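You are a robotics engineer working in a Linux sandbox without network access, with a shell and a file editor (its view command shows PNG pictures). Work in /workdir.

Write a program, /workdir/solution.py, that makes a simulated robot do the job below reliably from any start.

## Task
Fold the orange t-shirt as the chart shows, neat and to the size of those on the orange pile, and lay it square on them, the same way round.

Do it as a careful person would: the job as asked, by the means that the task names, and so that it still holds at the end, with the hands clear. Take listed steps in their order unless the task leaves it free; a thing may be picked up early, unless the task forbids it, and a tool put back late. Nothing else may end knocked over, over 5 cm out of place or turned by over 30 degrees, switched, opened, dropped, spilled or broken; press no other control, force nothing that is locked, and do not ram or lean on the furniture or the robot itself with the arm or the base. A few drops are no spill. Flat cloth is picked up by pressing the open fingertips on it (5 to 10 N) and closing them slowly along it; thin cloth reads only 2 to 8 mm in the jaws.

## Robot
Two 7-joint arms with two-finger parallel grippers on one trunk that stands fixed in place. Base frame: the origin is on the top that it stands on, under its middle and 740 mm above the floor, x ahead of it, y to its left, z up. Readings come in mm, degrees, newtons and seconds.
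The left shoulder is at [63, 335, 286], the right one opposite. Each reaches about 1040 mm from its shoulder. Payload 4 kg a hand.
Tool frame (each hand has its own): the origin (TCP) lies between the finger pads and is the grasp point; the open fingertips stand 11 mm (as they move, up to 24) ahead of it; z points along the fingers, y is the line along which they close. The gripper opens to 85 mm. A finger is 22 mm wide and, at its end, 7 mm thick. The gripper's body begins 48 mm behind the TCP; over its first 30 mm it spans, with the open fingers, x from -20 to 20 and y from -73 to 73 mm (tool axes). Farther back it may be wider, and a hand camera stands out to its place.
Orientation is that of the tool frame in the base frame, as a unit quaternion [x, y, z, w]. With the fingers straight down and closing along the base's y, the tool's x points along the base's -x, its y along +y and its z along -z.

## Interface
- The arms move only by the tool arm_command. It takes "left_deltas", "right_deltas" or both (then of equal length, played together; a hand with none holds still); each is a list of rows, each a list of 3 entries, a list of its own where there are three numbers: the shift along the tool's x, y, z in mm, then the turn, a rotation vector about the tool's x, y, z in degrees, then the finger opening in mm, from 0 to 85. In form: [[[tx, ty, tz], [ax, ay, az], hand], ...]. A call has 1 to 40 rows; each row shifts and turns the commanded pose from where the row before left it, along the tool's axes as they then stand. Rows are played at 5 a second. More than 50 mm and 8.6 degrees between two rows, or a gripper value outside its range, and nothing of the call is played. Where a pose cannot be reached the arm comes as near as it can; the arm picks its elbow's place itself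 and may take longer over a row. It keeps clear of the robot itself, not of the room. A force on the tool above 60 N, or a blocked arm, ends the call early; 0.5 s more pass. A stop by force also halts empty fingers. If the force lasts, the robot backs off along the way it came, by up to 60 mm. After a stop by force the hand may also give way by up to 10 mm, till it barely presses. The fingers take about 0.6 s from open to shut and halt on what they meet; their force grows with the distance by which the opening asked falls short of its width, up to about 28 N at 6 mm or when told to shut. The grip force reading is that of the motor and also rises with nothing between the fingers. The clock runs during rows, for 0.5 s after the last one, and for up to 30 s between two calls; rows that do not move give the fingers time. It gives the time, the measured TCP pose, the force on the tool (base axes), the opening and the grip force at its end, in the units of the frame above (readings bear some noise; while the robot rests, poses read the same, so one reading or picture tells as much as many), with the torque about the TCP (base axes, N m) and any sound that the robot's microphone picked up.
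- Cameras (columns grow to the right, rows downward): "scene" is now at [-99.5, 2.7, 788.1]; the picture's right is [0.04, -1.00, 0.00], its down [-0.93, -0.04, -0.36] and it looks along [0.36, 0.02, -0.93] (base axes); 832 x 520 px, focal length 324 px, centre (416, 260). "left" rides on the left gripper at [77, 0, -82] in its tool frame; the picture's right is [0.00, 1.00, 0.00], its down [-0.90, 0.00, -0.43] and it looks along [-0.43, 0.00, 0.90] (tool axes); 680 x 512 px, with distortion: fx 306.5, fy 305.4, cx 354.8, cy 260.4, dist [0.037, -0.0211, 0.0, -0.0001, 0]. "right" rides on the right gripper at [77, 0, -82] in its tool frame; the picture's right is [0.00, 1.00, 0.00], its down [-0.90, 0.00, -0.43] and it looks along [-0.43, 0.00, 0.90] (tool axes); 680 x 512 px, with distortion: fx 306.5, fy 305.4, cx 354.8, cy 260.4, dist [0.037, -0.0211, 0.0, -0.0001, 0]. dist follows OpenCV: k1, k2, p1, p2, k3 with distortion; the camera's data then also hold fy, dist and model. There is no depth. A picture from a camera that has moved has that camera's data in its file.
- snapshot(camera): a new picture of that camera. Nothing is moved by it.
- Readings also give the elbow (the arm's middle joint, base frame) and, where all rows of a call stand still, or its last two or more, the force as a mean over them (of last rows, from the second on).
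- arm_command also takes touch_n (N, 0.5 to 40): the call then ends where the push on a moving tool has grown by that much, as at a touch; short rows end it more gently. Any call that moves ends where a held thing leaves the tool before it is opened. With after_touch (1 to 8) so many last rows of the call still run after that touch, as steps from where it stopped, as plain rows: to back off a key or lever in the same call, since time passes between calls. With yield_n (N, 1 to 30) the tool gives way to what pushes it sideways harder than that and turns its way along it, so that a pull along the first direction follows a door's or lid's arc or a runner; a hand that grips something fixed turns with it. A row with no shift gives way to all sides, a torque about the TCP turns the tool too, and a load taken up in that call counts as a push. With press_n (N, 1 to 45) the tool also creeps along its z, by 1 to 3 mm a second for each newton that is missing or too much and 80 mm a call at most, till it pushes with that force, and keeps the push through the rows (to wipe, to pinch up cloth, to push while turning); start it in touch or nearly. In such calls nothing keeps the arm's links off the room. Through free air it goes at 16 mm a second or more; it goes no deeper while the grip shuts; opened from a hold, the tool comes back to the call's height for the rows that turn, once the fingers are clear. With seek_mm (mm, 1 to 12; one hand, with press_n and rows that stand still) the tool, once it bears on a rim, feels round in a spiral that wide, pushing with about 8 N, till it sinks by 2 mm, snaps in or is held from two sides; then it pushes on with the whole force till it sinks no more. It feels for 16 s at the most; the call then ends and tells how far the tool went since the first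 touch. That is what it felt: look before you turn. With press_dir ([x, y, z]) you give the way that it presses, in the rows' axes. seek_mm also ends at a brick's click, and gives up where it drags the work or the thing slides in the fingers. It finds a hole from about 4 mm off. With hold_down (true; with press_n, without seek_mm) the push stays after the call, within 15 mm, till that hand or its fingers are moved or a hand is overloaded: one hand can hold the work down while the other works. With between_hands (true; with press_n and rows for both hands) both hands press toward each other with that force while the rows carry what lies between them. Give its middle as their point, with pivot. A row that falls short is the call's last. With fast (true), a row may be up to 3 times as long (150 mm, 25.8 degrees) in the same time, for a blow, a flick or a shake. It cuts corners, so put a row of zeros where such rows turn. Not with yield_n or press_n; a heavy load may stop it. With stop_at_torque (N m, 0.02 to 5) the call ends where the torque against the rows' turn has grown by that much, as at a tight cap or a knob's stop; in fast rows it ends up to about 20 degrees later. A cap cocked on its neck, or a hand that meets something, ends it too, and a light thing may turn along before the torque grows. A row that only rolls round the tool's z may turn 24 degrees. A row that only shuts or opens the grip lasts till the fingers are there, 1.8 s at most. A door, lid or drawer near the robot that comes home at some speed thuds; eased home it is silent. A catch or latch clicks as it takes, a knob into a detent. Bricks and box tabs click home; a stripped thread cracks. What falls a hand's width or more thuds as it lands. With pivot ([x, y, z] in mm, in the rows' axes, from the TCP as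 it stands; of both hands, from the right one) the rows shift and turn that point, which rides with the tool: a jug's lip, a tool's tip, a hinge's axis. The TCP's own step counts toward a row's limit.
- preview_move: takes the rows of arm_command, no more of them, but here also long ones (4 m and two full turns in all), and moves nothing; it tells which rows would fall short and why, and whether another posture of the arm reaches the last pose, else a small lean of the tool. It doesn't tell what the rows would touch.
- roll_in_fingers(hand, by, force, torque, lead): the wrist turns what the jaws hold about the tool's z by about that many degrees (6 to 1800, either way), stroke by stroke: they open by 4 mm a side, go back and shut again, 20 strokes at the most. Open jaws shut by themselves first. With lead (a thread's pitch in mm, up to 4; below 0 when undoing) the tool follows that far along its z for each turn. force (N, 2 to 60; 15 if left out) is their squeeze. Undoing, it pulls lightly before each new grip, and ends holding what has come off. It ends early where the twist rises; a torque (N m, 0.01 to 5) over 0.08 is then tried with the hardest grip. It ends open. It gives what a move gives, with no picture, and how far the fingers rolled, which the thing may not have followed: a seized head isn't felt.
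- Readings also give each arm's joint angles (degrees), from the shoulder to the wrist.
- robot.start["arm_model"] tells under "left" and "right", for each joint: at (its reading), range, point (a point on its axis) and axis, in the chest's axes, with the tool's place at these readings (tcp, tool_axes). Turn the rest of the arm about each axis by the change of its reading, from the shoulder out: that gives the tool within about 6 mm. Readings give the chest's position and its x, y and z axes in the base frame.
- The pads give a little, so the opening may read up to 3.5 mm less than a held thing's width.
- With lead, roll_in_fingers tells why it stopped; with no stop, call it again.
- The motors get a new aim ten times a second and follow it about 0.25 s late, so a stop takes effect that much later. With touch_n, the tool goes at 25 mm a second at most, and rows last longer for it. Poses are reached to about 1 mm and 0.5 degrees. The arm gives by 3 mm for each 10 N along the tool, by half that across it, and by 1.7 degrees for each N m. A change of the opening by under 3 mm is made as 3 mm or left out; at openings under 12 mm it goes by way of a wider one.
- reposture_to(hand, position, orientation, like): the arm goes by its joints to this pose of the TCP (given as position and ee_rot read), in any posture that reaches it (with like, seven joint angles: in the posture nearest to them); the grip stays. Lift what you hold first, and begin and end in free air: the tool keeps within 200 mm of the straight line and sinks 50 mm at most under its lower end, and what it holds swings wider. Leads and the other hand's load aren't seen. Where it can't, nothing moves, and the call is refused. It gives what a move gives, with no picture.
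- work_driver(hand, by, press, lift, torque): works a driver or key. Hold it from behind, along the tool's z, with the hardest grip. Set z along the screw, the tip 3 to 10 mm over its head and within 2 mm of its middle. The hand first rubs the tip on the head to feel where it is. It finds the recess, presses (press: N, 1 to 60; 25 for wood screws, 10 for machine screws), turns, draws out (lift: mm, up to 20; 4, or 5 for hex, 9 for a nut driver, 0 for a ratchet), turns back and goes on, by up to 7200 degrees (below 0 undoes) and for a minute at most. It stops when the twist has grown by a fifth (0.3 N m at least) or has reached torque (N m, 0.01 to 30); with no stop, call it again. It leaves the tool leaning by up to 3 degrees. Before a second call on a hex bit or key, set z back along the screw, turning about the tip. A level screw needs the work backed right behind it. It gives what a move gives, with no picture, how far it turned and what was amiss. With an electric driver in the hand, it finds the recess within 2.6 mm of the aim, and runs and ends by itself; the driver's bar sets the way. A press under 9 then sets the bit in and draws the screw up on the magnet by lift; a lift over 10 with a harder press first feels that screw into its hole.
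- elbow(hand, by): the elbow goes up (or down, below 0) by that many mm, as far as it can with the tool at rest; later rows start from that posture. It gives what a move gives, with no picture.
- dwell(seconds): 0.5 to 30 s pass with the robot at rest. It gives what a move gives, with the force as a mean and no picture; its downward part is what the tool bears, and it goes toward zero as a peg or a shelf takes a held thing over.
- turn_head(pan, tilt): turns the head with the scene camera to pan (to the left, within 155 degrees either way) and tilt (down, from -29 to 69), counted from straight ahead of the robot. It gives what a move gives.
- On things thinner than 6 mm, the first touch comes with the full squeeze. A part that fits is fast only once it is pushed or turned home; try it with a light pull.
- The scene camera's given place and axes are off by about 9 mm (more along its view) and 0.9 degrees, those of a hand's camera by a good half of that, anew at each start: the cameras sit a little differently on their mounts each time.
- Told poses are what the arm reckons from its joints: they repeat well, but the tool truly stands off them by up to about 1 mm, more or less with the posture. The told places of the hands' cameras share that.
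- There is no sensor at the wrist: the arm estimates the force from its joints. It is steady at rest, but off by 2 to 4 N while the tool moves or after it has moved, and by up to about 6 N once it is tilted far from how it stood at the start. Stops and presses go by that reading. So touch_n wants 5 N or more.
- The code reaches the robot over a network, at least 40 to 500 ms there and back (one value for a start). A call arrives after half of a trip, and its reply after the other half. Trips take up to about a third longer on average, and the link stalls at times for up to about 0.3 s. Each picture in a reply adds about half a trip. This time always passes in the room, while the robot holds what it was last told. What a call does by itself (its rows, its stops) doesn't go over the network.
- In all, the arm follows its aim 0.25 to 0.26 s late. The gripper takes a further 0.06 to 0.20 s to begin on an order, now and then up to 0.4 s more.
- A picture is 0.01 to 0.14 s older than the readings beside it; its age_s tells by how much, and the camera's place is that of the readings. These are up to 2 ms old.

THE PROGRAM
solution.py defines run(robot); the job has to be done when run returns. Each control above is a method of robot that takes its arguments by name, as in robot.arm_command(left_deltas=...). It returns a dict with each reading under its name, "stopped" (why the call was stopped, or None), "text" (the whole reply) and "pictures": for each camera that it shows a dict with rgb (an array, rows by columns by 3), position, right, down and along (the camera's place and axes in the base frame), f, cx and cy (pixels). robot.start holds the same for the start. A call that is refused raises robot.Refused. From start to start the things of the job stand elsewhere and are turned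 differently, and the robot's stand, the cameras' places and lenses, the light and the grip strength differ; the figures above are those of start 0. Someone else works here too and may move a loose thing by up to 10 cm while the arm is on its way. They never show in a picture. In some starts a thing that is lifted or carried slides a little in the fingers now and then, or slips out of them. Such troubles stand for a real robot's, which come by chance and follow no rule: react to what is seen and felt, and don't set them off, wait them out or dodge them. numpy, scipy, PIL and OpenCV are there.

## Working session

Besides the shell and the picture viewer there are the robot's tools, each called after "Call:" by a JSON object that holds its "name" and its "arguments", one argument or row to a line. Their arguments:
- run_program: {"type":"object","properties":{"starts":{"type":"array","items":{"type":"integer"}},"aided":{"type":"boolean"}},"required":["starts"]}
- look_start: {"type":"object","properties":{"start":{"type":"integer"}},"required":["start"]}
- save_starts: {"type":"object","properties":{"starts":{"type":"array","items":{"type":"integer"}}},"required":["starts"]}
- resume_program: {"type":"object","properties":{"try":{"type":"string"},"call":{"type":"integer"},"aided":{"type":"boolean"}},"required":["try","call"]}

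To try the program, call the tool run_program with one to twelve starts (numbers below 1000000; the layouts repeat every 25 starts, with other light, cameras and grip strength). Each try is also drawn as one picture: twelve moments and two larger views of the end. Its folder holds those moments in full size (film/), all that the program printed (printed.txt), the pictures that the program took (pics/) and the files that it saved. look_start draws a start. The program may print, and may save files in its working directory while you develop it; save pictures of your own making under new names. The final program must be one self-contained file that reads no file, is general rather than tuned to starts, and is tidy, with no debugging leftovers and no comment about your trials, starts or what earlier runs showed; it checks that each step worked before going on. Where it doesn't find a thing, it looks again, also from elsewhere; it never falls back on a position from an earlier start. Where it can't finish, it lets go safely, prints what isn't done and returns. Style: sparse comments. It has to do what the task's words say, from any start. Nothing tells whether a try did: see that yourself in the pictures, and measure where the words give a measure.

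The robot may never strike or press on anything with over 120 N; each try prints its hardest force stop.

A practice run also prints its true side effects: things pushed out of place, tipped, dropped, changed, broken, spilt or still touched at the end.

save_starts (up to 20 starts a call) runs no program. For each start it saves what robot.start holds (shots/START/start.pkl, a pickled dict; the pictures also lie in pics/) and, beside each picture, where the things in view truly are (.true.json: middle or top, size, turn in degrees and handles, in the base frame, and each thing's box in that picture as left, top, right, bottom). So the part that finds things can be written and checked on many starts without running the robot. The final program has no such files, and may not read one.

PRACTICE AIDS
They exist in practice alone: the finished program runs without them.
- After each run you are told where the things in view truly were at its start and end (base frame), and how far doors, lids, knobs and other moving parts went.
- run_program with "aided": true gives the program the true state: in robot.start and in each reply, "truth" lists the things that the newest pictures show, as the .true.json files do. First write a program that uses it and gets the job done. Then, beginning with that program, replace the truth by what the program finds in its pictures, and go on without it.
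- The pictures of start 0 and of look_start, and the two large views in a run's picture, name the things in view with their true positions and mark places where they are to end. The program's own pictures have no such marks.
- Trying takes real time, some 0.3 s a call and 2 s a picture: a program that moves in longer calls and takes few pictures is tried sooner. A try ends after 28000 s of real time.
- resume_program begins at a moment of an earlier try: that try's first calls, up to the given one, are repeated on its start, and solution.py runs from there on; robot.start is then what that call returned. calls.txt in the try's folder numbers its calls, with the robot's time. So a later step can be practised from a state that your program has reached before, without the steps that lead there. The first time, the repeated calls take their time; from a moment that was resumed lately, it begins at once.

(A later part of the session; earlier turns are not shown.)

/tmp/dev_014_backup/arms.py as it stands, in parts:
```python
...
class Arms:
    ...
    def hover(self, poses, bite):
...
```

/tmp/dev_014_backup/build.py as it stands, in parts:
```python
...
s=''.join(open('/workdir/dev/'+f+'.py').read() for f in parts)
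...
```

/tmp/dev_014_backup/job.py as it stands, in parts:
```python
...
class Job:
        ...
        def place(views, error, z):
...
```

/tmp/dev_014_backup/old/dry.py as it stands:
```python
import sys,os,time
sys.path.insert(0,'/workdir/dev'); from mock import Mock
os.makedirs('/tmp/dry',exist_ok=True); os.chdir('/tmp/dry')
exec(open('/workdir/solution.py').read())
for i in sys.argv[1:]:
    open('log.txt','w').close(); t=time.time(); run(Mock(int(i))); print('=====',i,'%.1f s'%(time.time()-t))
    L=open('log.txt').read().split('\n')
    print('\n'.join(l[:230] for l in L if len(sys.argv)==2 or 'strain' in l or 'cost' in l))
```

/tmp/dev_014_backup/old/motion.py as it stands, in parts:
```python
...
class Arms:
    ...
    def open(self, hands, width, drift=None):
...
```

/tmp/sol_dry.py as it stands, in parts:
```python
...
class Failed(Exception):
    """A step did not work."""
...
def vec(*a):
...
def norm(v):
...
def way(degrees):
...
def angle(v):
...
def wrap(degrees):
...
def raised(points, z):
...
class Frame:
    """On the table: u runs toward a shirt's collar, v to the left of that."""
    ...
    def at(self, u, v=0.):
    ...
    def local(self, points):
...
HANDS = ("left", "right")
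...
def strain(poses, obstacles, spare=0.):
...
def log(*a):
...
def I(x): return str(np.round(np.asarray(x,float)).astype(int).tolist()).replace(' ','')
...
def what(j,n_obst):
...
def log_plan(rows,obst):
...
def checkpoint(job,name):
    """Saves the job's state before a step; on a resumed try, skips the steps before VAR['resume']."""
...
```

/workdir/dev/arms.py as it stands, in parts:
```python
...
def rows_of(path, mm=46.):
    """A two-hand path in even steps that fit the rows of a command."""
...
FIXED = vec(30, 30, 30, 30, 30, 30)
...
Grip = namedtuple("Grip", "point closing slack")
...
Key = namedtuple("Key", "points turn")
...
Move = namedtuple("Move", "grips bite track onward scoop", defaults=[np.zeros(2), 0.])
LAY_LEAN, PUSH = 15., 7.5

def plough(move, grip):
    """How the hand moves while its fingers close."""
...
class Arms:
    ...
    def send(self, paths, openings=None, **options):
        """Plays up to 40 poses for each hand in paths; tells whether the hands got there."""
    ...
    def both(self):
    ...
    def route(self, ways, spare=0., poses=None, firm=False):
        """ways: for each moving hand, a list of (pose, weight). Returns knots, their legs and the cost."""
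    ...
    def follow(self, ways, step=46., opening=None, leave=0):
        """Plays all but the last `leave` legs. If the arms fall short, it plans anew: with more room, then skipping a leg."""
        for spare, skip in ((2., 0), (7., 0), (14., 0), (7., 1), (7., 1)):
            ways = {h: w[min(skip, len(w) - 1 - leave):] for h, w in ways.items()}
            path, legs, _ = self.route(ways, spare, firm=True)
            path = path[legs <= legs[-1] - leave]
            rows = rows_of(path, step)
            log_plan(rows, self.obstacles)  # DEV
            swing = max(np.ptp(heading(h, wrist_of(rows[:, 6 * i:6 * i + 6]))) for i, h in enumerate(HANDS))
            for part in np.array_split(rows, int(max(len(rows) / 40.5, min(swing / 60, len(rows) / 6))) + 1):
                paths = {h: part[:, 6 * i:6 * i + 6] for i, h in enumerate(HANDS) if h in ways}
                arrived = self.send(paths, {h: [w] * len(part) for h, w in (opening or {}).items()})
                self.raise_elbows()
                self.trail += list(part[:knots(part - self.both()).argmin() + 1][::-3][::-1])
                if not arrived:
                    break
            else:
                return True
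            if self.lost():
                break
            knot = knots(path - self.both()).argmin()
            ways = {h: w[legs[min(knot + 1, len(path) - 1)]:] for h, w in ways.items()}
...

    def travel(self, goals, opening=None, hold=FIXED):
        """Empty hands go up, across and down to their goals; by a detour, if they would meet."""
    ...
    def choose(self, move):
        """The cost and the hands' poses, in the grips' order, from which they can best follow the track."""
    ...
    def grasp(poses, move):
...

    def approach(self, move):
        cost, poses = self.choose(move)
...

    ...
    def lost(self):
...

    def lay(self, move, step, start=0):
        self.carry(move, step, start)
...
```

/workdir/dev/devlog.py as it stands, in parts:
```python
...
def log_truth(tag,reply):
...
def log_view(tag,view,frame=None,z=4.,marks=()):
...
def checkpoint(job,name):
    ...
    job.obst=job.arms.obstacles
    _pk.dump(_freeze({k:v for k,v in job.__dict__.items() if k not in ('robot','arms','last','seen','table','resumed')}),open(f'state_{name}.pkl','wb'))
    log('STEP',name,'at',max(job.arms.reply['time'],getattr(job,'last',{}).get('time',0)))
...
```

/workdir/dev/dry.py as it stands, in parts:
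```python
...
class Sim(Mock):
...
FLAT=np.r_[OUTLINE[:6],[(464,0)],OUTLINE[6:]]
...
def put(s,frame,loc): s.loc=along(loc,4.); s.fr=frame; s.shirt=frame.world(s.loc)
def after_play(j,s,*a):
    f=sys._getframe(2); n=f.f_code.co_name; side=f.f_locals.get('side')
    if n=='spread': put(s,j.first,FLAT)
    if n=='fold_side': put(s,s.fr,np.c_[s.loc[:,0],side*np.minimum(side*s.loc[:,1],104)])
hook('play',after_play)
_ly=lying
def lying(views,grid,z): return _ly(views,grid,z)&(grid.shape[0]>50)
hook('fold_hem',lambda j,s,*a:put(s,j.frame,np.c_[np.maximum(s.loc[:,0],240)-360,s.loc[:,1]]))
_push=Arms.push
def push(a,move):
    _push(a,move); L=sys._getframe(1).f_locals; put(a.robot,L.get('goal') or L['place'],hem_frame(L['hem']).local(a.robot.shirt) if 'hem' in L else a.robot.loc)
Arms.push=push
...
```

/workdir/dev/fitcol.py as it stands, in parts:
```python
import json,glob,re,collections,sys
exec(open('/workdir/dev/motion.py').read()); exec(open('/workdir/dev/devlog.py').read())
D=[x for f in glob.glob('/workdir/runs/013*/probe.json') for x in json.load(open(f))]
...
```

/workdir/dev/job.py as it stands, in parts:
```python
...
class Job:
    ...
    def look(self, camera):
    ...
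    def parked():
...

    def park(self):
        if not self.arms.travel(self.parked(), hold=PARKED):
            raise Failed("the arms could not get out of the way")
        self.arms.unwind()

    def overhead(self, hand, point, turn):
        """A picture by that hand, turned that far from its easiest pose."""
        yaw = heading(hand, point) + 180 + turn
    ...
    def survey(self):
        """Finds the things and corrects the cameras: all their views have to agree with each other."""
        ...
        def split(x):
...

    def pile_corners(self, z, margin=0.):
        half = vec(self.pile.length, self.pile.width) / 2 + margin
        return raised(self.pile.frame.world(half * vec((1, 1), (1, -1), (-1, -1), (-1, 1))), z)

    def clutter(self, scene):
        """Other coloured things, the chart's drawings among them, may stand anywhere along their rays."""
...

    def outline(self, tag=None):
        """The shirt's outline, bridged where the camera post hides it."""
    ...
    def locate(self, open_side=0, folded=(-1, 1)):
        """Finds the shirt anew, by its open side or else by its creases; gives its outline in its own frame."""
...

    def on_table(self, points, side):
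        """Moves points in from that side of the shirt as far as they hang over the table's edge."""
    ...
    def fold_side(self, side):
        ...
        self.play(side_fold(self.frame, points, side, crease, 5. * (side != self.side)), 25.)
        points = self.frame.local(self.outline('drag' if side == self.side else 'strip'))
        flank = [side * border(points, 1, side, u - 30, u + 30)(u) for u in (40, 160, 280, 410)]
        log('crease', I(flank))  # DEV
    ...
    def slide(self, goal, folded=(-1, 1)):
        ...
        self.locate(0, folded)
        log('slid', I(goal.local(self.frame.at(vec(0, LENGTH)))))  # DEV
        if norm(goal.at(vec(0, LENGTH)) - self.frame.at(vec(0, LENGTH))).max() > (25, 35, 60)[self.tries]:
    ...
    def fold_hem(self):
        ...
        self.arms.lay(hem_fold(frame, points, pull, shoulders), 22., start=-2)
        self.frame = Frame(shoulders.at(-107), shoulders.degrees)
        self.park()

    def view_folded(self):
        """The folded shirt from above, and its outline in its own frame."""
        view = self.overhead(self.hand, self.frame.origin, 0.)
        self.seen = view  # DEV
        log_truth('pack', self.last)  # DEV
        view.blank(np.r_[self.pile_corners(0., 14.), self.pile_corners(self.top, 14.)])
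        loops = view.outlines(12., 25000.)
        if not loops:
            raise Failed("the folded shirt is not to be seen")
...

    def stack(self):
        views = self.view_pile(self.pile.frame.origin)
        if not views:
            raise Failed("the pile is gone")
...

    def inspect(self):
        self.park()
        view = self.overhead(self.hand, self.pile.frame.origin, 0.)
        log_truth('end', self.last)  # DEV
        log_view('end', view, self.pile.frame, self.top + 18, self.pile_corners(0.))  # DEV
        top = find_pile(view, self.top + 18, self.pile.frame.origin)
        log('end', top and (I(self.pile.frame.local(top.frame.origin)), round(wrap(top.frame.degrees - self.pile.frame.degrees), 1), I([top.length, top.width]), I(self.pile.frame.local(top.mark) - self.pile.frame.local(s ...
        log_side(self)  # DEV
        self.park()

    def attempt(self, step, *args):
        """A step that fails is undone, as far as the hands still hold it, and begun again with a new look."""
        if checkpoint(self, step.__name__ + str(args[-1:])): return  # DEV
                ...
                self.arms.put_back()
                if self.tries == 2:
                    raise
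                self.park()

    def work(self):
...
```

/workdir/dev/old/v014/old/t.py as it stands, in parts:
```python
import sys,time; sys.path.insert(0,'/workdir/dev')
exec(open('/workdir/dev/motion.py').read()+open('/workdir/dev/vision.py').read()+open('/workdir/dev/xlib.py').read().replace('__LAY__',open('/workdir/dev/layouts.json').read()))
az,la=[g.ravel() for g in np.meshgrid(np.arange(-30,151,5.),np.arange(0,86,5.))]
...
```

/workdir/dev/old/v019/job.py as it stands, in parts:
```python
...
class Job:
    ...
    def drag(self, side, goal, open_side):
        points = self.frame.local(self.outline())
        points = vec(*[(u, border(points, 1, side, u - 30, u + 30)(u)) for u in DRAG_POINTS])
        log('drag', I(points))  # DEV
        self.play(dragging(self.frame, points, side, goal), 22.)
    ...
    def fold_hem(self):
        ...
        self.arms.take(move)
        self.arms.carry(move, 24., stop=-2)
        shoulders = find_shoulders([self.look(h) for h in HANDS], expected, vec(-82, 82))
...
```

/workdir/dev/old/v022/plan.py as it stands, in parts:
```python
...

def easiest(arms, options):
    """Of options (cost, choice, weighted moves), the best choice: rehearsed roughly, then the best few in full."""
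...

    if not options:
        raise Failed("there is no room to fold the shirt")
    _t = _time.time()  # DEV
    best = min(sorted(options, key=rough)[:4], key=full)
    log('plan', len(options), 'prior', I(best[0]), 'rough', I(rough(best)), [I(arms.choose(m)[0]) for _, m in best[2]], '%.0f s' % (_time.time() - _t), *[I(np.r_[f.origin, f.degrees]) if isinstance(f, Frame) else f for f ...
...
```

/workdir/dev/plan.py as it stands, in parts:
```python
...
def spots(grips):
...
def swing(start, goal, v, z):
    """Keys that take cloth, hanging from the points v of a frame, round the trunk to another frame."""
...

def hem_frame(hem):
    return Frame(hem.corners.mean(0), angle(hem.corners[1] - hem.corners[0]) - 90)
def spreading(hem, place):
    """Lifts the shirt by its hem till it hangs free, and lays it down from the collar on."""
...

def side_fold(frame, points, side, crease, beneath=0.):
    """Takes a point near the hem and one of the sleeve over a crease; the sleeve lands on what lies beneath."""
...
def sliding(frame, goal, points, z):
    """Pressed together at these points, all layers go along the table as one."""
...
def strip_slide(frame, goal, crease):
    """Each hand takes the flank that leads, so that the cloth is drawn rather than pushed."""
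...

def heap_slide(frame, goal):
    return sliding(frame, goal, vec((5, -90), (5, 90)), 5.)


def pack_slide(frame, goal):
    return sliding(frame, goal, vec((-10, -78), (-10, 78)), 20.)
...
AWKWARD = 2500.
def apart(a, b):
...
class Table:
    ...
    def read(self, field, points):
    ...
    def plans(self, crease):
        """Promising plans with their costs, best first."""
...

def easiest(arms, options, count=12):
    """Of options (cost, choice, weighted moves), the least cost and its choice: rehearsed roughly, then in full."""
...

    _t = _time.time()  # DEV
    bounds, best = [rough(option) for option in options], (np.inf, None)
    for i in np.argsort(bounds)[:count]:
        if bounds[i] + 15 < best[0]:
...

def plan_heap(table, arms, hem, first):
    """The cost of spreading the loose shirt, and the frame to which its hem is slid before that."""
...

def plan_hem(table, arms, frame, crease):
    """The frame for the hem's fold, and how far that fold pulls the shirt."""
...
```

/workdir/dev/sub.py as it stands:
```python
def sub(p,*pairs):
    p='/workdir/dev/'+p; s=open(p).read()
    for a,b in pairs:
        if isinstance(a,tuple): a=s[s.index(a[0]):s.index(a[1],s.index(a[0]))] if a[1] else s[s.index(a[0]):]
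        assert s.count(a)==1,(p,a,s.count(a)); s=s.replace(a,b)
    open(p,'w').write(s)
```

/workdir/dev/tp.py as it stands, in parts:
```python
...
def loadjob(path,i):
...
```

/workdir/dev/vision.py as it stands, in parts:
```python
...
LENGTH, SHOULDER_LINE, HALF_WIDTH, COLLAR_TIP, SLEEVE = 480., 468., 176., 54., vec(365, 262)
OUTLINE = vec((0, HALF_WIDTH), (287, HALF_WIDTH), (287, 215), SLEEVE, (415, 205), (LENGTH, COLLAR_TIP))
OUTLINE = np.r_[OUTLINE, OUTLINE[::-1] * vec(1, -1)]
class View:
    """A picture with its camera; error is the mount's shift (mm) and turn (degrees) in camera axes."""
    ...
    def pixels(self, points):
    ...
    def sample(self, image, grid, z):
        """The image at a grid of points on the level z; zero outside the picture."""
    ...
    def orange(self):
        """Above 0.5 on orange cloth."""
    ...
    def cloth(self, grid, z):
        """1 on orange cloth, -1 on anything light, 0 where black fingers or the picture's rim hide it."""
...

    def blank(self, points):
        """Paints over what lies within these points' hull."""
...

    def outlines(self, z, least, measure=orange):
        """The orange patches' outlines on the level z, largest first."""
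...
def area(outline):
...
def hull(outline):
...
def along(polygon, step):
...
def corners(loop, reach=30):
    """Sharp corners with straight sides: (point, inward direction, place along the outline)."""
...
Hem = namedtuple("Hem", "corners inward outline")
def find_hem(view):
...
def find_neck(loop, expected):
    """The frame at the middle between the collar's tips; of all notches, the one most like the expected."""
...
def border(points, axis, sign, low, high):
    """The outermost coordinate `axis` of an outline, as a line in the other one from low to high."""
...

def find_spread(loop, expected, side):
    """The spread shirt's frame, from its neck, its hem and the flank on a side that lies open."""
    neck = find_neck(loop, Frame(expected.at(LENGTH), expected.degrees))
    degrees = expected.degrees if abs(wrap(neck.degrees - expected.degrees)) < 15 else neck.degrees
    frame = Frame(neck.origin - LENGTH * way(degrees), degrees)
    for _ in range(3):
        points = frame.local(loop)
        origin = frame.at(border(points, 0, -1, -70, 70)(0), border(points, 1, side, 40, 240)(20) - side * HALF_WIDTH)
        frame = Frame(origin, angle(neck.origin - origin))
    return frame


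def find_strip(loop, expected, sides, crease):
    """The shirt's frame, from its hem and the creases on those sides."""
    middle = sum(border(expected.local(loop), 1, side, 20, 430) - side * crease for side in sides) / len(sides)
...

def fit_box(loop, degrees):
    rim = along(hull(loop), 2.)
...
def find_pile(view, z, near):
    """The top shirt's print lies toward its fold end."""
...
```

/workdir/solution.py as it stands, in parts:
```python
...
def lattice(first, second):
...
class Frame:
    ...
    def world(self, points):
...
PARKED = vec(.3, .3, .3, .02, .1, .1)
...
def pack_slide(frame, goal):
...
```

View /workdir/pics/s.png

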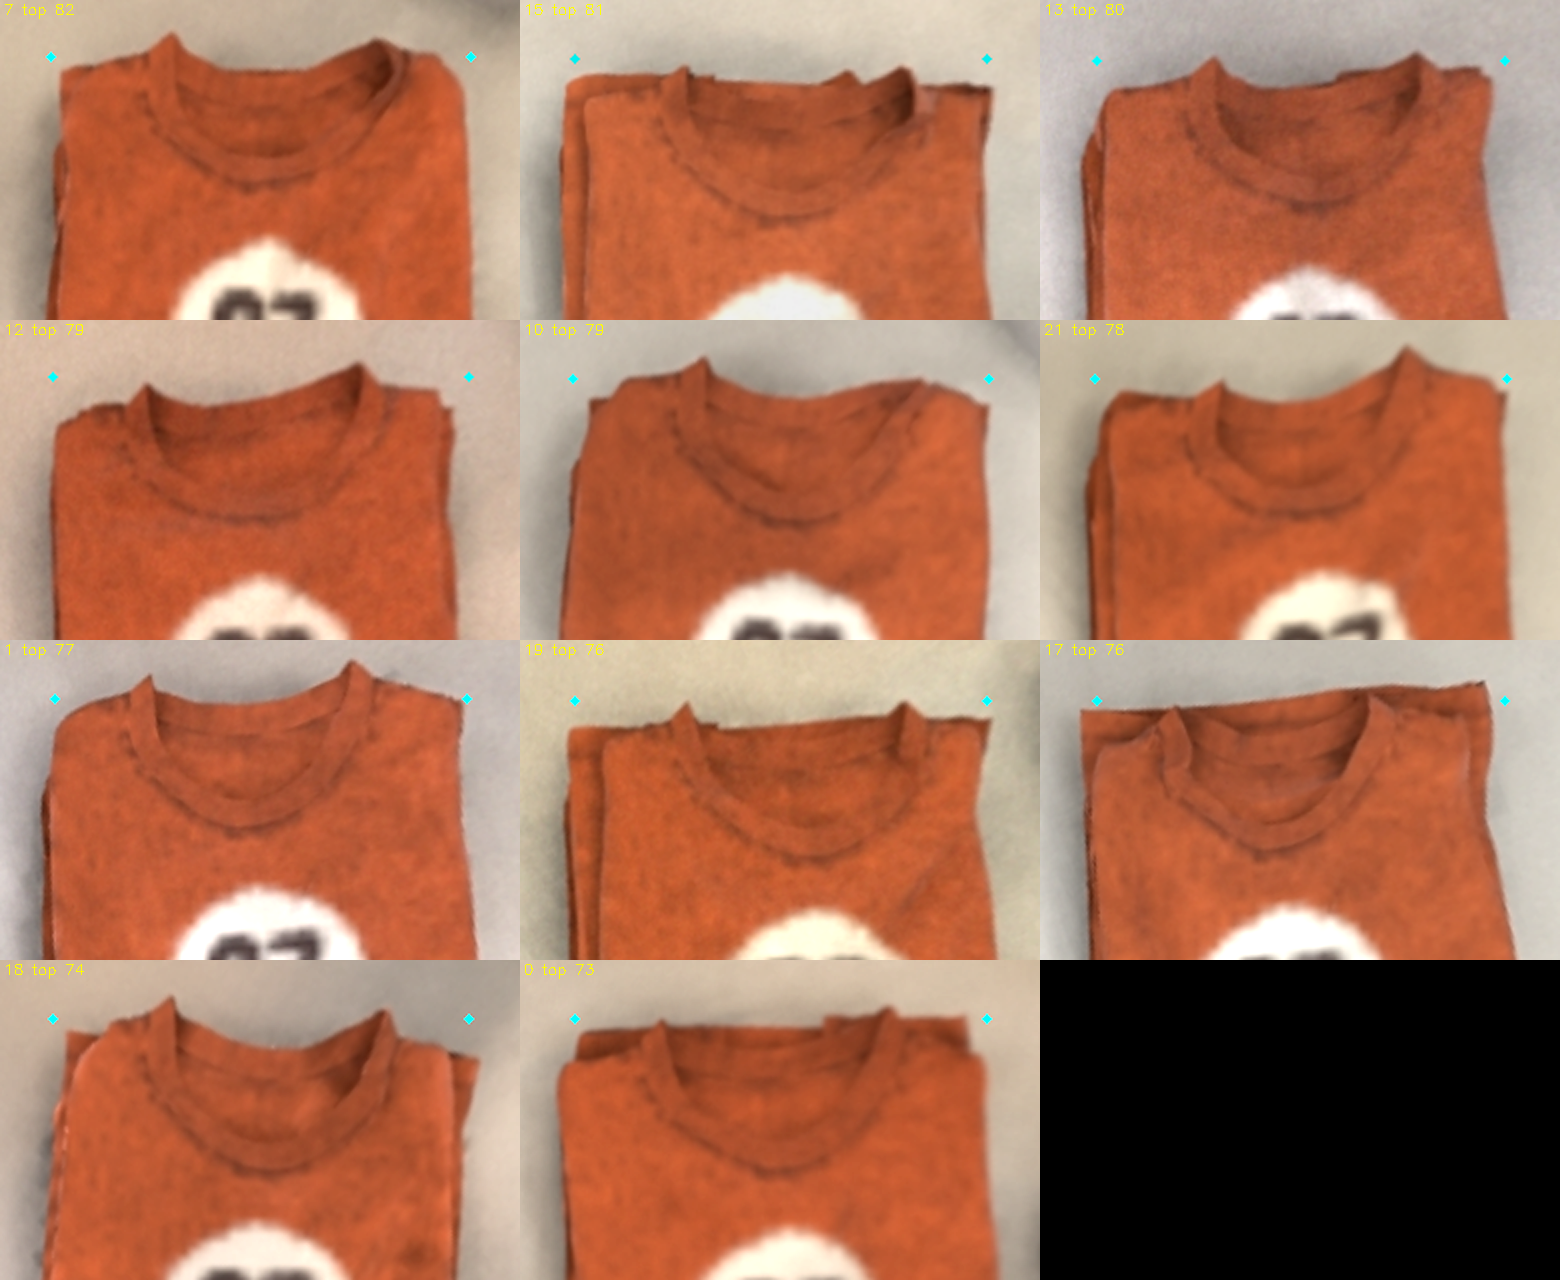

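```bash
cd /workdir; python3 - <<'E'
import re,glob
for d in sorted(glob.glob('runs/02[45]_start*')):
    L=open(d+'/log.txt').read().split('\n'); out=[]; step=''; prev=99; cur=None
    for l in L:
        if l.startswith('STEP'): step=l.split()[1][:7]
        w=[float(x) for x in re.findall(r' w([0-9.]+)',l)] if l.startswith('t=') else None
        if w and len(w)==2:
            dd=dict(zip(re.findall(r'\| (\w) ',l),w)); w=[dd['l'],dd['r']]
            if max(w)<13:
                if cur is None: cur=[w,w]
                cur[1]=w
            elif cur: out.append('%s %.1f/%.1f>%.1f/%.1f'%(step[:6].replace('fold_',''),*cur[0],*cur[1])); cur=None
    print(d[5:],' | '.join(out))
E
python3 - <<'E'
import cv2
a=cv2.imread('/workdir/shots/5/pics/000_scene.png'); cv2.imwrite('/workdir/pics/s.png',cv2.resize(a,None,fx=1.7,fy=1.7,interpolation=cv2.INTER_CUBIC))
E
```

```text
024_start0 spread 2.8/3.2>2.4/3.2
024_start11 spread 3.3/3.5>2.9/3.5 | s 3.3/4.0>2.9/4.0 | s 5.3/2.4>3.3/2.4 | h 5.3/3.3>3.5/2.9 | stack( 7.9/10.3>6.4/9.2
024_start13 spread 2.9/3.2>2.9/2.9 | s 3.2/3.2>3.2/3.2 | s 3.2/2.3>3.2/2.3 | h 5.6/3.2>5.2/3.2
024_start16 spread 2.4/3.2>2.4/3.2 | s 7.6/2.4>3.2/2.4 | s 3.2/6.4>3.2/2.4 | h 3.2/3.6>3.2/3.6 | stack( 8.0/8.8>7.2/8.4
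024_start2 spread 2.9/3.2>2.9/2.9 | s 3.2/3.2>3.2/2.9 | s 3.2/3.2>3.2/3.2 | h 8.8/6.0>8.8/3.2 | stack( 7.2/8.5>6.4/7.5
024_start20 spread 2.7/3.1>2.3/3.1 | s 5.5/2.3>3.5/2.0 | s 2.7/3.9>2.7/3.9 | h 6.2/3.5>3.9/3.5 | stack( 8.6/8.2>7.4/7.4
024_start23 spread 2.9/2.3>2.9/2.1 | s 3.9/3.1>3.9/3.1 | s 2.1/2.3>2.1/2.3 | h 3.9/6.0>3.6/4.4 | h 7.5/7.5>3.6/7.3
024_start3 spread 2.6/2.3>2.6/2.0 | s 6.3/2.3>3.3/2.3 | s 2.3/3.3>2.3/3.3 | h 2.6/3.6>2.6/3.3 | stack( 7.9/8.2>7.6/7.9
024_start4 spread 3.1/3.7>2.5/3.7 | s 2.5/3.7>2.5/3.7 | s 2.8/3.1>2.8/2.8 | h 4.3/5.9>3.7/4.7 | stack( 8.7/8.7>7.1/7.8
024_start6 spread 3.0/2.7>3.0/2.7 | s 2.7/2.7>2.7/2.7 | s 7.6/3.0>3.0/2.7 | h 5.3/8.7>3.0/8.0 | stack( 8.0/9.5>7.2/8.7
024_start8 spread 2.9/2.9>2.9/2.9 | s 6.5/2.9>3.1/2.9 | s 1.9/2.4>1.9/2.4 | h 7.7/3.6>6.5/3.1 | stack( 7.9/7.9>7.7/6.7
024_start9 spread 2.9/3.2>2.3/3.2 | s 2.9/2.0>2.3/2.0 | s 2.3/3.2>2.3/3.2 | h 5.2/4.9>4.3/4.3 | stack( 7.5/8.1>6.4/7.5
025_start0 spread 2.8/4.8>2.4/5.2 | s 2.4/5.6>2.4/4.8 | s 6.4/3.2>3.2/2.8 | h 5.2/4.8>4.8/4.4 | stack( 8.0/8.0>6.8/7.6
025_start1 spread 2.3/4.3>2.3/2.6 | s 2.6/4.3>2.6/2.6 | s 2.3/2.3>2.3/2.3 | h 3.3/3.6>3.3/3.6 | stack( 8.2/7.6>7.9/6.9
025_start10 spread 2.9/3.2>2.9/3.2 | s 4.0/4.0>4.0/3.6 | s 2.9/4.4>2.9/4.0 | h 4.8/4.0>4.0/3.6 | stack( 8.5/8.8>8.1/8.1
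025_start12 spread 2.9/2.9>1.9/2.4 | s 2.4/3.6>1.9/3.6 | s 3.1/4.0>3.1/4.0 | h 4.8/5.2>4.8/4.8 | stack( 7.9/8.8>7.2/8.4
025_start13 spread 2.9/3.2>2.9/2.9 | s 2.3/2.0>2.3/2.0 | s 3.2/2.9>3.2/2.9 | h 3.2/4.3>3.2/4.0 | stack( 8.5/9.5>7.6/8.8
025_start15 spread 3.2/3.2>2.8/2.8 | s 2.0/2.8>2.0/2.8 | s 5.2/2.4>3.2/2.4 | h 4.0/5.2>4.0/2.8 | stack( 7.2/8.4>6.8/7.6
025_start17 spread 2.9/3.2>2.9/3.2 | s 3.6/3.2>3.6/3.2 | s 3.6/2.9>3.2/2.9 | h 5.6/7.9>5.6/4.9 | stack( 7.9/7.9>7.6/6.8
025_start18 spread 2.8/4.8>2.0/4.8 | s 5.2/3.2>3.2/3.2 | s 5.2/2.4>4.3/2.4 | h 6.4/6.0>3.2/3.6 | stack( 7.6/9.7>7.1/8.4
025_start19 spread 4.8/3.6>2.4/3.1 | s 2.4/6.0>2.4/5.3 | s 4.8/2.9>2.4/2.9 | h 6.7/3.6>4.1/3.6 | stack( 7.9/7.7>7.2/7.2
025_start21 spread 5.5/3.2>2.8/2.8 | s 2.3/3.7>2.3/3.7 | s 3.2/7.1>3.2/3.7 | h 6.9/7.1>3.2/3.2 | stack( 8.7/9.9>7.6/8.5
025_start23 spread 2.9/2.3>2.9/2.3 | s 7.3/2.3>4.4/2.3 | s 1.6/3.6>0.0/3.6 | s 2.1/2.9>2.1/2.9 | h 1.6/3.1>1.6/3.1 | h 3.1/3.1>2.9/3.1 | stack( 6.8/8.8>4.7/8.3
025_start7 spread 2.2/2.2>2.2/2.2 | s 3.0/5.9>3.0/3.0 | s 3.0/1.9>3.0/1.9 | h 3.7/5.9>3.3/5.5 | stack( 8.5/8.9>8.1/8.5
```

View /workdir/pics/s.png

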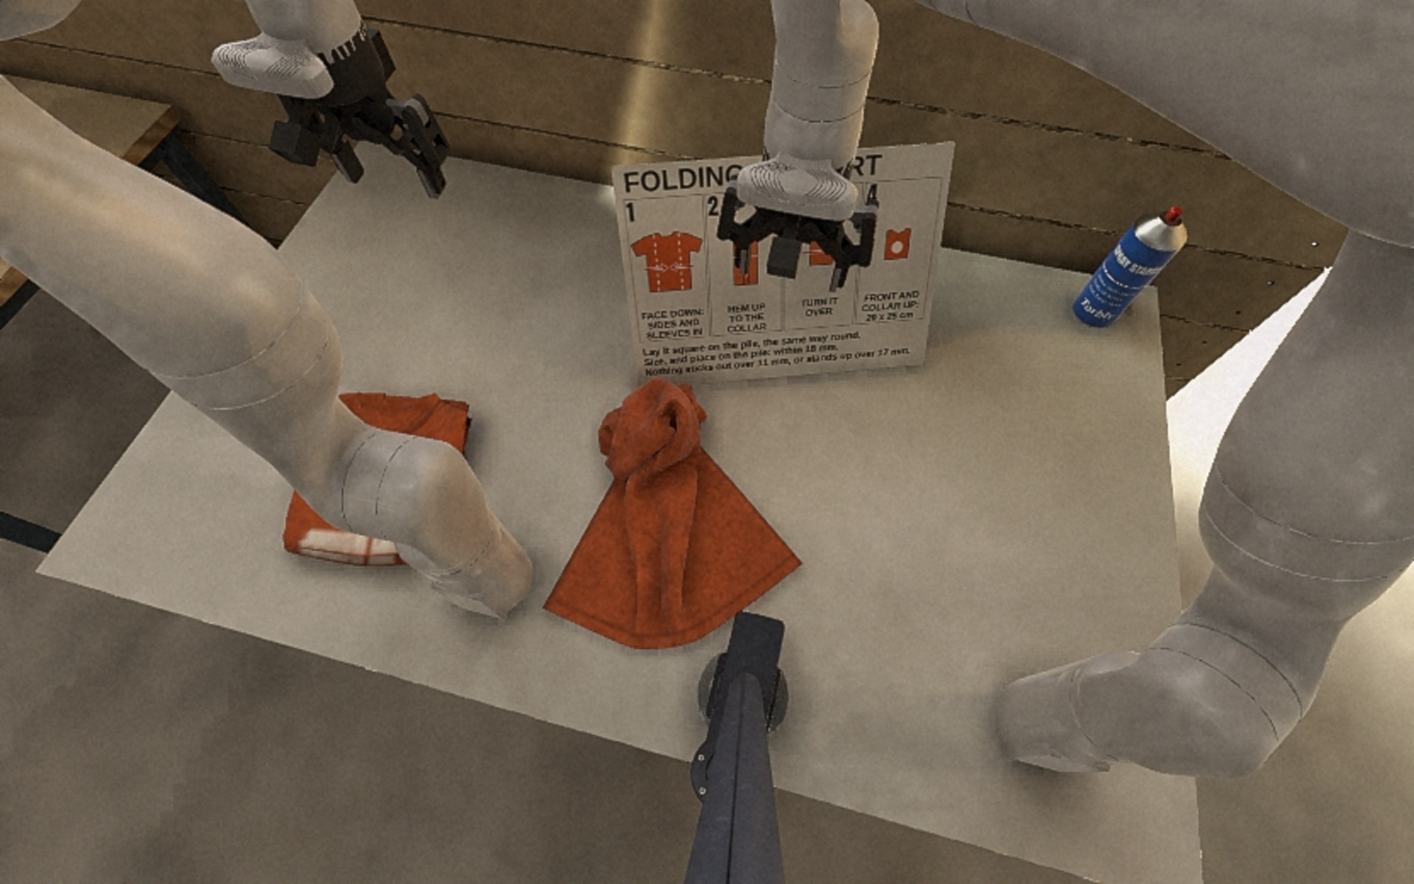

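```bash
cd /workdir; mkdir -p dev/old/v025; cp dev/{motion,arms,vision,plan,job,devlog}.py dev/old/v025/; python3 - <<'E'
exec(open('/workdir/dev/sub.py').read())
sub('plan.py',(('def hem_frame(','def side_fold('),'''def spreading(hem, place, trailing=False):
    """Lifts the shirt by its hem, till it hangs free unless it is to trail, and lays it down from the collar on."""
    start = Frame(hem.corners.mean(0), angle(hem.corners[1] - hem.corners[0]) - 90)
    grips = [Grip(raised(p, 4.), start.degrees + 90, 12.) for p in hem.corners + 24 * hem.inward]
    (ahead, top), *descent = ((465, 490), (440, 430), (345, 325), (175, 160), (17, 14))[3 * trailing:]
    v = vec(-168, 168)
    track = [Key(raised(spots(grips), min(top, 200)), 0.), *swing(start, Frame(place.at(ahead), place.degrees), v, top)]
    track += [Key(raised(place.at(u, v), z), track[-1].turn) for u, z in descent]
    return Move(grips, 40., track)


'''),
('''def heap_slide(frame, goal):
    return sliding(frame, goal, vec((5, -90), (5, 90)), 5.)


''',''),
(('def plan_heap(','def plan_hem('),'''def plan_spread(arms, hem, place):
    """The cost of spreading the loose shirt there, and the frame at which the hands have to change corners, if any."""
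    options = [(arms.choose(spreading(hem, place))[0], None)]
    if options[0][0] > AWKWARD:
        stop = Frame(place.at(60), place.degrees)
        laid = Hem(stop.at(0., vec(-HALF_WIDTH, HALF_WIDTH)), way(stop.degrees + vec(45, -45)), None)
        options.append((AWKWARD + sum(arms.choose(move)[0] for move in (spreading(hem, stop, True), spreading(laid, place))), stop))
    log('   spread', I([o[0] for o in options]), I(np.r_[place.origin, place.degrees]), 'BEST') if len(options) > 1 else 0  # DEV
    return min(options, key=lambda option: option[0])


def plan_sides(table, arms, hem, crease):
    """The side that is folded first, and the shirt's frames for that fold and for the other one."""
    points, options = vec((20, HALF_WIDTH), SLEEVE), []
    for cost, side, first, second in table.plans(crease):
        moves = [side_fold(frame, points * vec(1, s), s, crease) for frame, s in ((first, side), (second, -side))]
        moves += [strip_slide(first, second, crease)] * int(apart(first, second))
        cost += .3 * plan_spread(arms, hem, first)[0]
        options.append((cost, (side, first, second), [(.3, move) for move in moves]))
    return easiest(arms, options)[1]


'''),('def easiest(arms, options, count=12):','def easiest(arms, options):'),('np.argsort(bounds)[:count]','np.argsort(bounds)[:12]'),
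('''    _t = _time.time()  # DEV
''','''    if not options:
        raise Failed("there is no room to fold the shirt")
    _t = _time.time()  # DEV
'''))

sub('arms.py',('''            if self.lost():
                break
''',''),
(('    def approach(self, move):','    def lay(self'),'''    def hover(self, move):
        """Brings the open fingers over the grips; gives the poses at the cloth."""
        cost, poses = self.choose(move)
        log('take', I(cost), {h: I(p) for h, p in poses.items()})  # DEV
        if not self.travel({h: p + vec(0, 0, 50, 0, 0, 0) for h, p in poses.items()}, dict.fromkeys(poses, move.bite)):
            raise Failed("the hands could not get over the cloth")
        return poses

    def descend(self, poses):
        if not self.follow({h: [(p + vec(0, 0, 1, 0, 0, 0), FIXED)] for h, p in poses.items()}, 25.):
            raise Failed("the hands could not get down to the cloth")

    def push(self, move, poses):
        """Presses the fingertips on the cloth, and keeps the push all along the track."""
        self.descend(poses)
        path = self.route(self.along(self.grasp(poses, move), move, poses), 4., firm=True)[0]
        rows = np.r_[np.tile(self.both(), (6, 1)), rows_of(path, 15.)][:40]
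        rows[:, 2::6] = rows[0, 2::6]
        log_plan(rows, self.obstacles)  # DEV
        self.send({h: rows[:, 6 * i:6 * i + 6] for i, h in enumerate(HANDS)}, press_n=PUSH)

    def take(self, move, poses, step):
        """Presses the open fingertips on the cloth, closes them slowly and lifts it to the first key."""
        self.descend(poses)
        closing = vec(1, 1, 1, .8, .6, .4, .2, 0, 0, 0)
        self.send({h: self.pose[h] + np.outer(1 - closing, np.r_[plough(move, grip), 0, 0, 0])
                   for h, grip in zip(poses, move.grips)}, {h: move.bite * closing for h in poses}, press_n=PUSH)
        self.holding, self.outward = self.grasp(poses, move), -way(move.grips[0].closing)
        self.trail = [self.both() + np.tile([0, 0, 14, 0, 0, 0], 2)]
        if min(self.held()) < EMPTY:
            raise Failed("the fingers missed the cloth")
        self.carry(move, step, stop=1)

    def held(self):
        return [self.reply[h + "_gripper_width"] for h in self.holding]

    def carry(self, move, step, start=1, stop=None):
        """Follows that part of the track. On the last part, a hand that loses the cloth just goes along."""
        ways = self.along(self.holding, move._replace(track=move.track[start:]), self.pose)
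        if stop is None and move.onward.any():
            # A hand that has to lean forward wraps cloth round its finger, so it stops short.
            for h, end in zip(HANDS, self.route(ways)[0][-1].reshape(2, 6)):
                for pose, _ in ways[h][-2:]:
                    pose[:3] += max(end[4:] @ move.onward - 10, 0) * np.r_[-.6 * move.onward, .3]
        leave = len(move.track[stop:]) if stop else 0
        if not self.follow(ways, step, leave=leave) and any(norm(self.pose[h][:3] - ways[h][-1 - leave][0][:3]) > 30 for h in ways):
            raise Failed("a hand fell short")
        if stop and min(self.held()) < EMPTY:
            raise Failed("the cloth slipped from the fingers")

'''),('self.carry(move, step, stop=1)','self.carry(move, step, 0, 1)'),
('def lay(self, move, step, start=0):','def lay(self, move, step, start=1):'),
('LAY_LEAN, PUSH = 15., 7.5','LAY_LEAN, PUSH, EMPTY = 15., 7.5, .9'))

sub('vision.py',(('def find_spread(','def find_strip('),'''def find_spread(loop, expected, side):
    """The spread shirt's frame, from its neck, its hem and, unless side is 0, the flank on that side."""
    neck = find_neck(loop, Frame(expected.at(LENGTH), expected.degrees))
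    degrees = expected.degrees if abs(wrap(neck.degrees - expected.degrees)) < 15 else neck.degrees
    frame = Frame(neck.origin - LENGTH * way(degrees), degrees)
    for _ in range(3):
        points = frame.local(loop)
        middle = side and border(points, 1, side, 40, 240)(20) - side * HALF_WIDTH
        origin = frame.at(border(points, 0, -1, -70, 70)(0), middle)
        frame = Frame(origin, angle(neck.origin - origin))
    return frame


'''))
E
grep -n "arms.take\|arms.push\|arms.carry\|arms.lay\|self.play\|self.locate\|lost()" dev/job.py dev/arms.py
```

```text
dev/job.py:157:        self.arms.take(move)
dev/job.py:158:        self.arms.lay(move, step)
dev/job.py:178:            self.arms.push(heap_slide(hem_frame(hem), place))
dev/job.py:181:        self.play(spreading(hem, self.frame), 36.)
dev/job.py:183:        points = self.locate(self.side)
dev/job.py:194:        points, crease = self.locate(side), self.crease
dev/job.py:200:        self.play(side_fold(self.frame, points, side, crease, 5. * (side != self.side)), 25.)
dev/job.py:209:        self.locate(0, folded)
dev/job.py:210:        self.arms.push(strip_slide(self.frame, goal, self.crease))
dev/job.py:214:        self.locate(0, folded)
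dev/job.py:220:        self.locate()
dev/job.py:224:        points = self.locate()
dev/job.py:233:        self.arms.take(move)
dev/job.py:234:        self.arms.carry(move, 24., stop=1)
dev/job.py:237:        self.arms.carry(move, 24., 1, -2)
dev/job.py:243:        self.arms.lay(hem_fold(frame, points, pull, shoulders), 22., start=-2)
dev/job.py:269:            self.arms.push(pack_slide(box.frame, place))
dev/job.py:290:        self.arms.take(move)
dev/job.py:291:        self.arms.carry(move, 26., stop=1)
dev/job.py:299:        self.arms.carry(move, 26., 1, -4)
dev/job.py:303:        self.arms.lay(move, 22., -4)
```

```bash
cd /workdir; python3 - <<'E'
exec(open('/workdir/dev/sub.py').read())
sub('job.py',(('    def outline(self, tag=None):','    def on_table('),'''    def without_pile(self, view):
        return view.blanked(np.r_[self.pile_corners(0., 14.), self.pile_corners(self.top, 14.)])

    def watch(self):
        """A new picture of the table, with the hands out of the way."""
        self.park()
        self.scene = self.without_pile(self.look("scene"))
        return self.scene

    def outline(self):
        """The shirt's outline, bridged where the camera post hides it."""
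        loops = self.watch().outlines(4., 12000.)
        if not loops:
            raise Failed("the shirt is not to be seen")
        loop = min(loops, key=lambda o: norm(o.mean(0) - self.frame.at(240)))
        return along(loop[(abs(loop[:, 1]) > 42) | (loop[:, 0] > 112)], 2.)

    def note(self, tag): log_truth(tag, self.last), log_view(tag, View(self.last['pictures']['scene'], self.errors['scene']))  # DEV
    def locate_spread(self, side):
        """Finds the shirt anew; gives its outline in its own frame. A failed try may have left that side awry."""
        loop = self.outline()
        self.frame = find_spread(loop, self.frame, side * (self.tries == 0))
        return self.frame.local(loop)

    def locate_strip(self, folded=(-1, 1)):
        """The same for a shirt with those sides folded in."""
        loop = self.outline()
        self.frame = find_strip(loop, self.frame, folded, self.crease)
        return self.frame.local(loop)

    def hover(self, move):
        """Brings the hands over the grips, and makes sure that the shirt has not been moved meanwhile."""
        poses = self.arms.hover(move)
        grid = spots(move.grips).mean(0) + lattice(*[np.arange(-300, 301, 4)] * 2)
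        was, now = (view.sample(view.orange(), grid, 0.) > .5 for view in (self.scene, self.without_pile(self.look("scene"))))
        log('   moved', (now & ~ndimage.binary_dilation(was, iterations=3)).sum())  # DEV
        if (now & ~ndimage.binary_dilation(was, iterations=3)).sum() > 120 and self.tries < 2:
            raise Failed("the shirt has been moved")
        return poses

    def play(self, move, step):
        self.arms.take(move, self.hover(move), step)
        self.arms.lay(move, step)

    def loose_hem(self):
        hem = find_hem(self.watch())
        if hem is None:
            raise Failed("the hem's corners are not to be seen")
        return hem

    def spread(self):
        hem = self.loose_hem()
        stop = plan_spread(self.arms, hem, self.first)[1]
        if stop:
            self.play(spreading(hem, stop, trailing=True), 30.)
            hem = self.loose_hem()
            self.note('stop')  # DEV
        self.play(spreading(hem, self.first), 36.)
        self.frame = self.first
        points = self.locate_spread(self.side)
        self.note('flat'); log('spread', I(np.ptp(points, axis=0)), I(area(points) / 1000), I(self.first.local(self.frame.at(240))))  # DEV
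        if np.ptp(points[:, 0]) < LENGTH - 45 or area(points) < .65 * area(OUTLINE):
            raise Failed("the shirt does not lie flat")

'''),
('points, crease = self.locate(side), self.crease','points, crease = self.locate_spread(side), self.crease'),
('''        points = self.frame.local(self.outline('drag' if side == self.side else 'strip'))
''','''        points = self.frame.local(self.outline())
        self.note('drag' if side == self.side else 'strip')  # DEV
'''),
(('        self.locate(0, folded)\n        self.arms.push','        log(\'slid\''),'''        self.locate_strip(folded)
        move = strip_slide(self.frame, goal, self.crease)
        self.arms.push(move, self.hover(move))
        self.frame = goal
        self.locate_strip(folded)
        self.note('half' if len(folded) == 1 else 'moved')  # DEV
'''),
('        self.locate()\n        place','        self.locate_strip()\n        place'),('points = self.locate()','points = self.locate_strip()'),
('''        self.arms.take(move)
        self.arms.carry(move, 24., stop=1)
''','''        self.arms.take(move, self.hover(move), 24.)
'''),
('self.arms.carry(move, 24., 1, -2)','self.arms.carry(move, 24., stop=-2)'),
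('''        self.frame = Frame(shoulders.at(-107), shoulders.degrees)
        self.park()
''','''        self.frame = Frame(shoulders.at(-107), shoulders.degrees)
'''),
('''        view = self.overhead(self.hand, self.frame.origin, 0.)
        self.seen = view  # DEV
        log_truth('pack', self.last)  # DEV
        view.blank(np.r_[self.pile_corners(0., 14.), self.pile_corners(self.top, 14.)])
        loops = view.outlines(12., 25000.)
''','''        self.watch()
        view = self.without_pile(self.overhead(self.hand, self.frame.origin, (0., 50., -50.)[self.tries]))
        self.seen = view; log_truth('pack', self.last)  # DEV
        loops = view.outlines(12., 25000.)
'''),
('''            self.arms.push(pack_slide(box.frame, place))
            self.frame = place
            self.park()
''','''            move = pack_slide(box.frame, place)
            self.arms.push(move, self.hover(move))
            self.frame = place
'''),
('''    def stack(self):
''','''    def stack(self):
        self.park()
'''),
('''        self.arms.take(move)
        self.arms.carry(move, 26., stop=1)
''','''        self.arms.take(move, self.hover(move), 26.)
'''),
('self.arms.carry(move, 26., 1, -4)','self.arms.carry(move, 26., stop=-4)'),('self.arms.lay(move, 22., -4)','self.arms.lay(move, 22., start=-4)'),
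(('    def inspect(self):','    def attempt('),'''    def inspect(self):
        self.park()
        pile = self.pile
        view = self.overhead(self.hand, pile.frame.origin, (0., 60., -60.)[self.tries])
        top = find_pile(view, self.top + 18, pile.frame.origin)
        log_truth('end', self.last); log_view('end', view, self.pile.frame, self.top + 18, self.pile_corners(0.))  # DEV
        log('end', top and (I(self.pile.frame.local(top.frame.origin)), round(wrap(top.frame.degrees - self.pile.frame.degrees), 1), I([top.length, top.width]), I(self.pile.frame.local(top.mark) - self.pile.frame.local(self.pile.mark))))  # DEV
        self.park()
        if not top or abs(pile.frame.local(box_corners(top)) - pile.frame.local(box_corners(pile))).max() > 25:
            raise Failed("the shirt does not lie square on the pile")

'''),
(('    def pile_corners(','    def clutter('),'''    def pile_corners(self, z, margin=0.):
        return raised(box_corners(self.pile, margin), z)

'''),
('''                if self.tries == 2:
                    raise
                self.park()
''','''                if self.tries == 2:
                    raise
'''),
('''    def park(self):
        if not self.arms.travel(self.parked(), hold=PARKED):
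            raise Failed("the arms could not get out of the way")
''','''    def park(self):
        goals = self.parked()
        if all(norm(self.arms.pose[h][:3] - goals[h][:3]) < 15 for h in HANDS):
            return
        if not self.arms.travel(goals, hold=PARKED):
            raise Failed("the arms could not get out of the way")
'''))
sub('vision.py',(('    def blank(self, points):','    def outlines('),'''    def blanked(self, points):
        """Paints over what lies within these points' hull."""
        self.rgb = cv2.fillConvexPoly(self.rgb.copy(), np.int32(hull(self.pixels(points))), (90, 90, 90))
        return self

'''),
('''def fit_box(loop, degrees):''','''def box_corners(box, margin=0.):
    return box.frame.world((vec(box.length, box.width) / 2 + margin) * vec((1, 1), (1, -1), (-1, -1), (-1, 1)))


def fit_box(loop, degrees):'''))
sub('devlog.py',("('robot','arms','last','seen','table','resumed')","('robot','arms','last','seen','table','resumed','scene')"))
sub('dry.py',("    if n=='spread': put(s,j.first,FLAT)\n","    if n=='spread':\n        L=f.f_locals\n        if L['stop'] and not getattr(s,'stopped',0): s.stopped=1; put(s,L['stop'],vec((0,168),(120,160),(300,50),(300,-50),(120,-160),(0,-168)))\n        else: put(s,j.first,FLAT)\n"),
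("def push(a,move):\n    _push(a,move);","def push(a,move,poses):\n    _push(a,move,poses);"),("hem_frame(L['hem']).local(a.robot.shirt) if 'hem' in L else a.robot.loc","a.robot.loc"))
E
python3 - <<'E'
exec(open('/workdir/solution.py').read()); print(area(OUTLINE), .7*area(OUTLINE))
E
python3 dev/build.py; time timeout 570 bash dev/dry2.sh 5 0 23 22
```

```text
178415.0 124890.49999999999
===== 5 352.6 s sim 241
   spread [78559,111972] [195,189,276] BEST
   spread [32824,207836] [274,-158,108] BEST
   spread [68584,94674] [195,199,276] BEST
   spread [78559,111972] [195,189,276] BEST
   spread [78559,111972] [195,189,276] BEST
   spread [32824,207836] [274,-158,108] BEST
   spread [68584,94674] [195,199,276] BEST
   spread [68584,94674] [195,199,276] BEST
   spread [32824,207836] [274,-158,108] BEST
   spread [75971,182142] [212,180,272] BEST
plan 10 prior 10326 rough 10371 ['123', '224', '33'] 4 s -1 [274,-158,108] [292,-136,100]  BEST
   spread [32825,207843] [274,-158,108] BEST
   plan strain 16 row 25/25 R ball/cap (4, 0) at [170,-12,54,204,0,0,63,242,58,215,15,16]
   plan strain 17 row 3/3 R ball/cap (4, 0) at [170,-12,5,204,0,0,63,242,9,215,14,15]
   plan strain 30 row 43/54 L near at [359,125,225,290,22,-83,34,29,225,300,-13,2]
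plan 142 prior 86 rough 156 ['627', '22'] 52 s [194,-198,80] 120.0  BEST
plan 71 prior 35 rough 4397 ['26694', '175'] 73 s [236,196,40] 1  BEST
plan 71 prior 2536 rough 2773 ['804', '102'] 52 s [200,116,150] -1  BEST
   plan strain 14 row 18/18 R ball/cap (6, 10) at [327,129,66,250,-25,-26,248,-5,61,240,-10,12]
===== 23 145.1 s sim 237
   spread [2510,12031] [135,216,296] BEST
   spread [2510,12031] [135,216,296] BEST
   spread [2510,12031] [135,216,296] BEST
plan 10 prior 589 rough 636 ['264', '132', '53'] 4 s -1 [72,269,308] [36,209,304] stay BEST
plan 142 prior 82 rough 221 ['134', '63'] 26 s [96,210,-56] 75.0  BEST
plan 71 prior 31 rough 69 ['65', '3'] 39 s [255,-28,14] 1  BEST
===== 0 115.2 s sim 236
plan 10 prior 659 rough 696 ['274', '67', '162'] 5 s 1 [245,-159,96] [182,-196,100] stay BEST
plan 142 prior 116 rough 193 ['122', '20'] 28 s [222,-180,90] 120.0  BEST
plan 71 prior 37 rough 127 ['593', '50'] 37 s [182,-117,40] 1  BEST
===== 22 134.8 s sim 237
   spread [3442,5825] [228,-180,92] BEST
   spread [3049,3915] [162,-263,76] BEST
plan 10 prior 414 rough 462 ['149', '89', '121'] 5 s -1 [205,209,276] [125,219,276]  BEST
plan 142 prior 65 rough 115 ['94', '13'] 32 s [283,213,-104] 75.0  BEST
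plan 71 prior 35 rough 120 ['675', '23'] 48 s [232,-84,-14] 1  BEST
real	8m18.108s
user	12m1.821s
sys	0m20.689s
```

```bash
cd /workdir; cat > /tmp/s5.py <<'E'
import sys
src=open('/workdir/dev/dry.py').read().split('for i in sys.argv[1:]:')[0]
exec(src)
plan_sides=lambda *a:(1,None,None)
m=Sim(5); job=Job(m); job.survey(); checkpoint(job,'five')
os.system('cp state_five.pkl /workdir/dev/five.pkl')
E
python3 /tmp/s5.py; cat > /tmp/e.py <<'E'
exec(open('/workdir/dev/tp.py').read())
job=loadjob('/workdir/dev/five.pkl',5); A=job.arms; hem=job.hem
print(I(hem.corners),[(I(a),I(b),r) for a,b,r in A.obstacles])
def show(move):
    cost,poses=A.choose(move); path,legs,c=A.route(A.along(A.grasp(poses,move),move,poses),0.,poses)
    s=strain(path,A.obstacles); print(' cost',I(cost),'route',I(c),{h:I(p) for h,p in poses.items()})
    for k in range(legs.max()+1):
        m=legs==k; i,j=np.unravel_index(s[m].argmax(),s[m].shape)
        if s[m].max()>6: print('   leg',k,I(s[m].max()),what(j,len(A.obstacles)),I(path[m][i]))
for f in (Frame((274,-158),108),Frame((195,189),276)):
    stop=Frame(f.at(60),f.degrees); laid=Hem(stop.at(0., vec(-HALF_WIDTH, HALF_WIDTH)), way(stop.degrees + vec(45, -45)), None)
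    print(I(f.origin)); show(spreading(hem,stop,True)); show(spreading(laid,f))
E
python3 /tmp/e.py
```

```text
[[173,-36],[40,257]] [('[744,-89,0]', '[445,-57,280]', 60), ('[638,139,0]', '[376,90,280]', 60), ('[692,33,0]', '[411,21,280]', 60)]
[274,-158]
 cost 51435 route 40521 {'right': '[170,-12,4,384,0,0]', 'left': '[62,241,11,204,36,16]'}
   leg 0 34 L roll [62,241,11,204,36,16,170,-12,4,384,0,0]
   leg 3 24 R ball/cap (np.int64(0), np.int64(10)) [150,164,160,243,13,-2,453,20,159,419,97,19]
   leg 4 40 R ball/cap (np.int64(0), np.int64(9)) [136,94,160,256,7,-14,469,67,158,426,97,29]
   leg 5 34 R ball/cap (np.int64(0), np.int64(9)) [104,70,160,262,1,-17,433,84,159,434,83,41]
 cost 174365 route 172601 {'right': '[401,-28,12,276,-5,44]', 'left': '[99,-134,4,108,0,0]'}
   leg 0 29 R near [99,-134,200,107,18,-1,399,-28,200,240,45,24]
   leg 1 40 R ball/cap (np.int64(0), np.int64(8)) [106,-138,258,105,29,-3,409,-31,258,271,55,22]
   leg 5 36 L bend [-30,232,490,108,4,-2,289,344,490,267,31,24]
   leg 6 13 L bend [-26,220,460,108,-1,-2,293,332,460,273,20,24]
   leg 8 29 R ball/cap (np.int64(0), np.int64(9)) [47,-3,201,127,8,-19,365,110,200,292,36,-42]
[195,189]
 cost 55127 route 48901 {'right': '[170,-12,4,204,0,0]', 'left': '[62,241,11,24,36,16]'}
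   leg 4 42 L ball/cap (np.int64(0), np.int64(9)) [457,77,158,-67,101,30,172,-98,160,121,-14,29]
   leg 5 12 L ball/cap (np.int64(0), np.int64(10)) [434,40,159,-72,90,13,132,-86,160,113,-10,19]
   leg 6 36 R ball/cap (np.int64(0), np.int64(5)) [379,43,87,-85,37,-13,45,17,88,96,-30,4]
 cost 47262 route 45871 {'left': '[44,100,5,108,-1,4]', 'right': '[362,119,8,276,2,-20]'}
   leg 0 31 L ball/cap (np.int64(4), np.int64(5)) [44,100,5,108,-1,4,362,119,8,276,2,-20]
   leg 1 49 R ball/cap (np.int64(0), np.int64(9)) [58,103,248,104,11,9,379,123,248,279,37,-39]
   leg 4 8 pair (np.int64(4), np.int64(14)) [149,-136,490,108,2,-12,486,-115,490,276,16,-2]
   leg 8 22 R ball/cap (np.int64(0), np.int64(8)) [54,-83,242,107,6,-13,390,-62,242,274,49,19]
```

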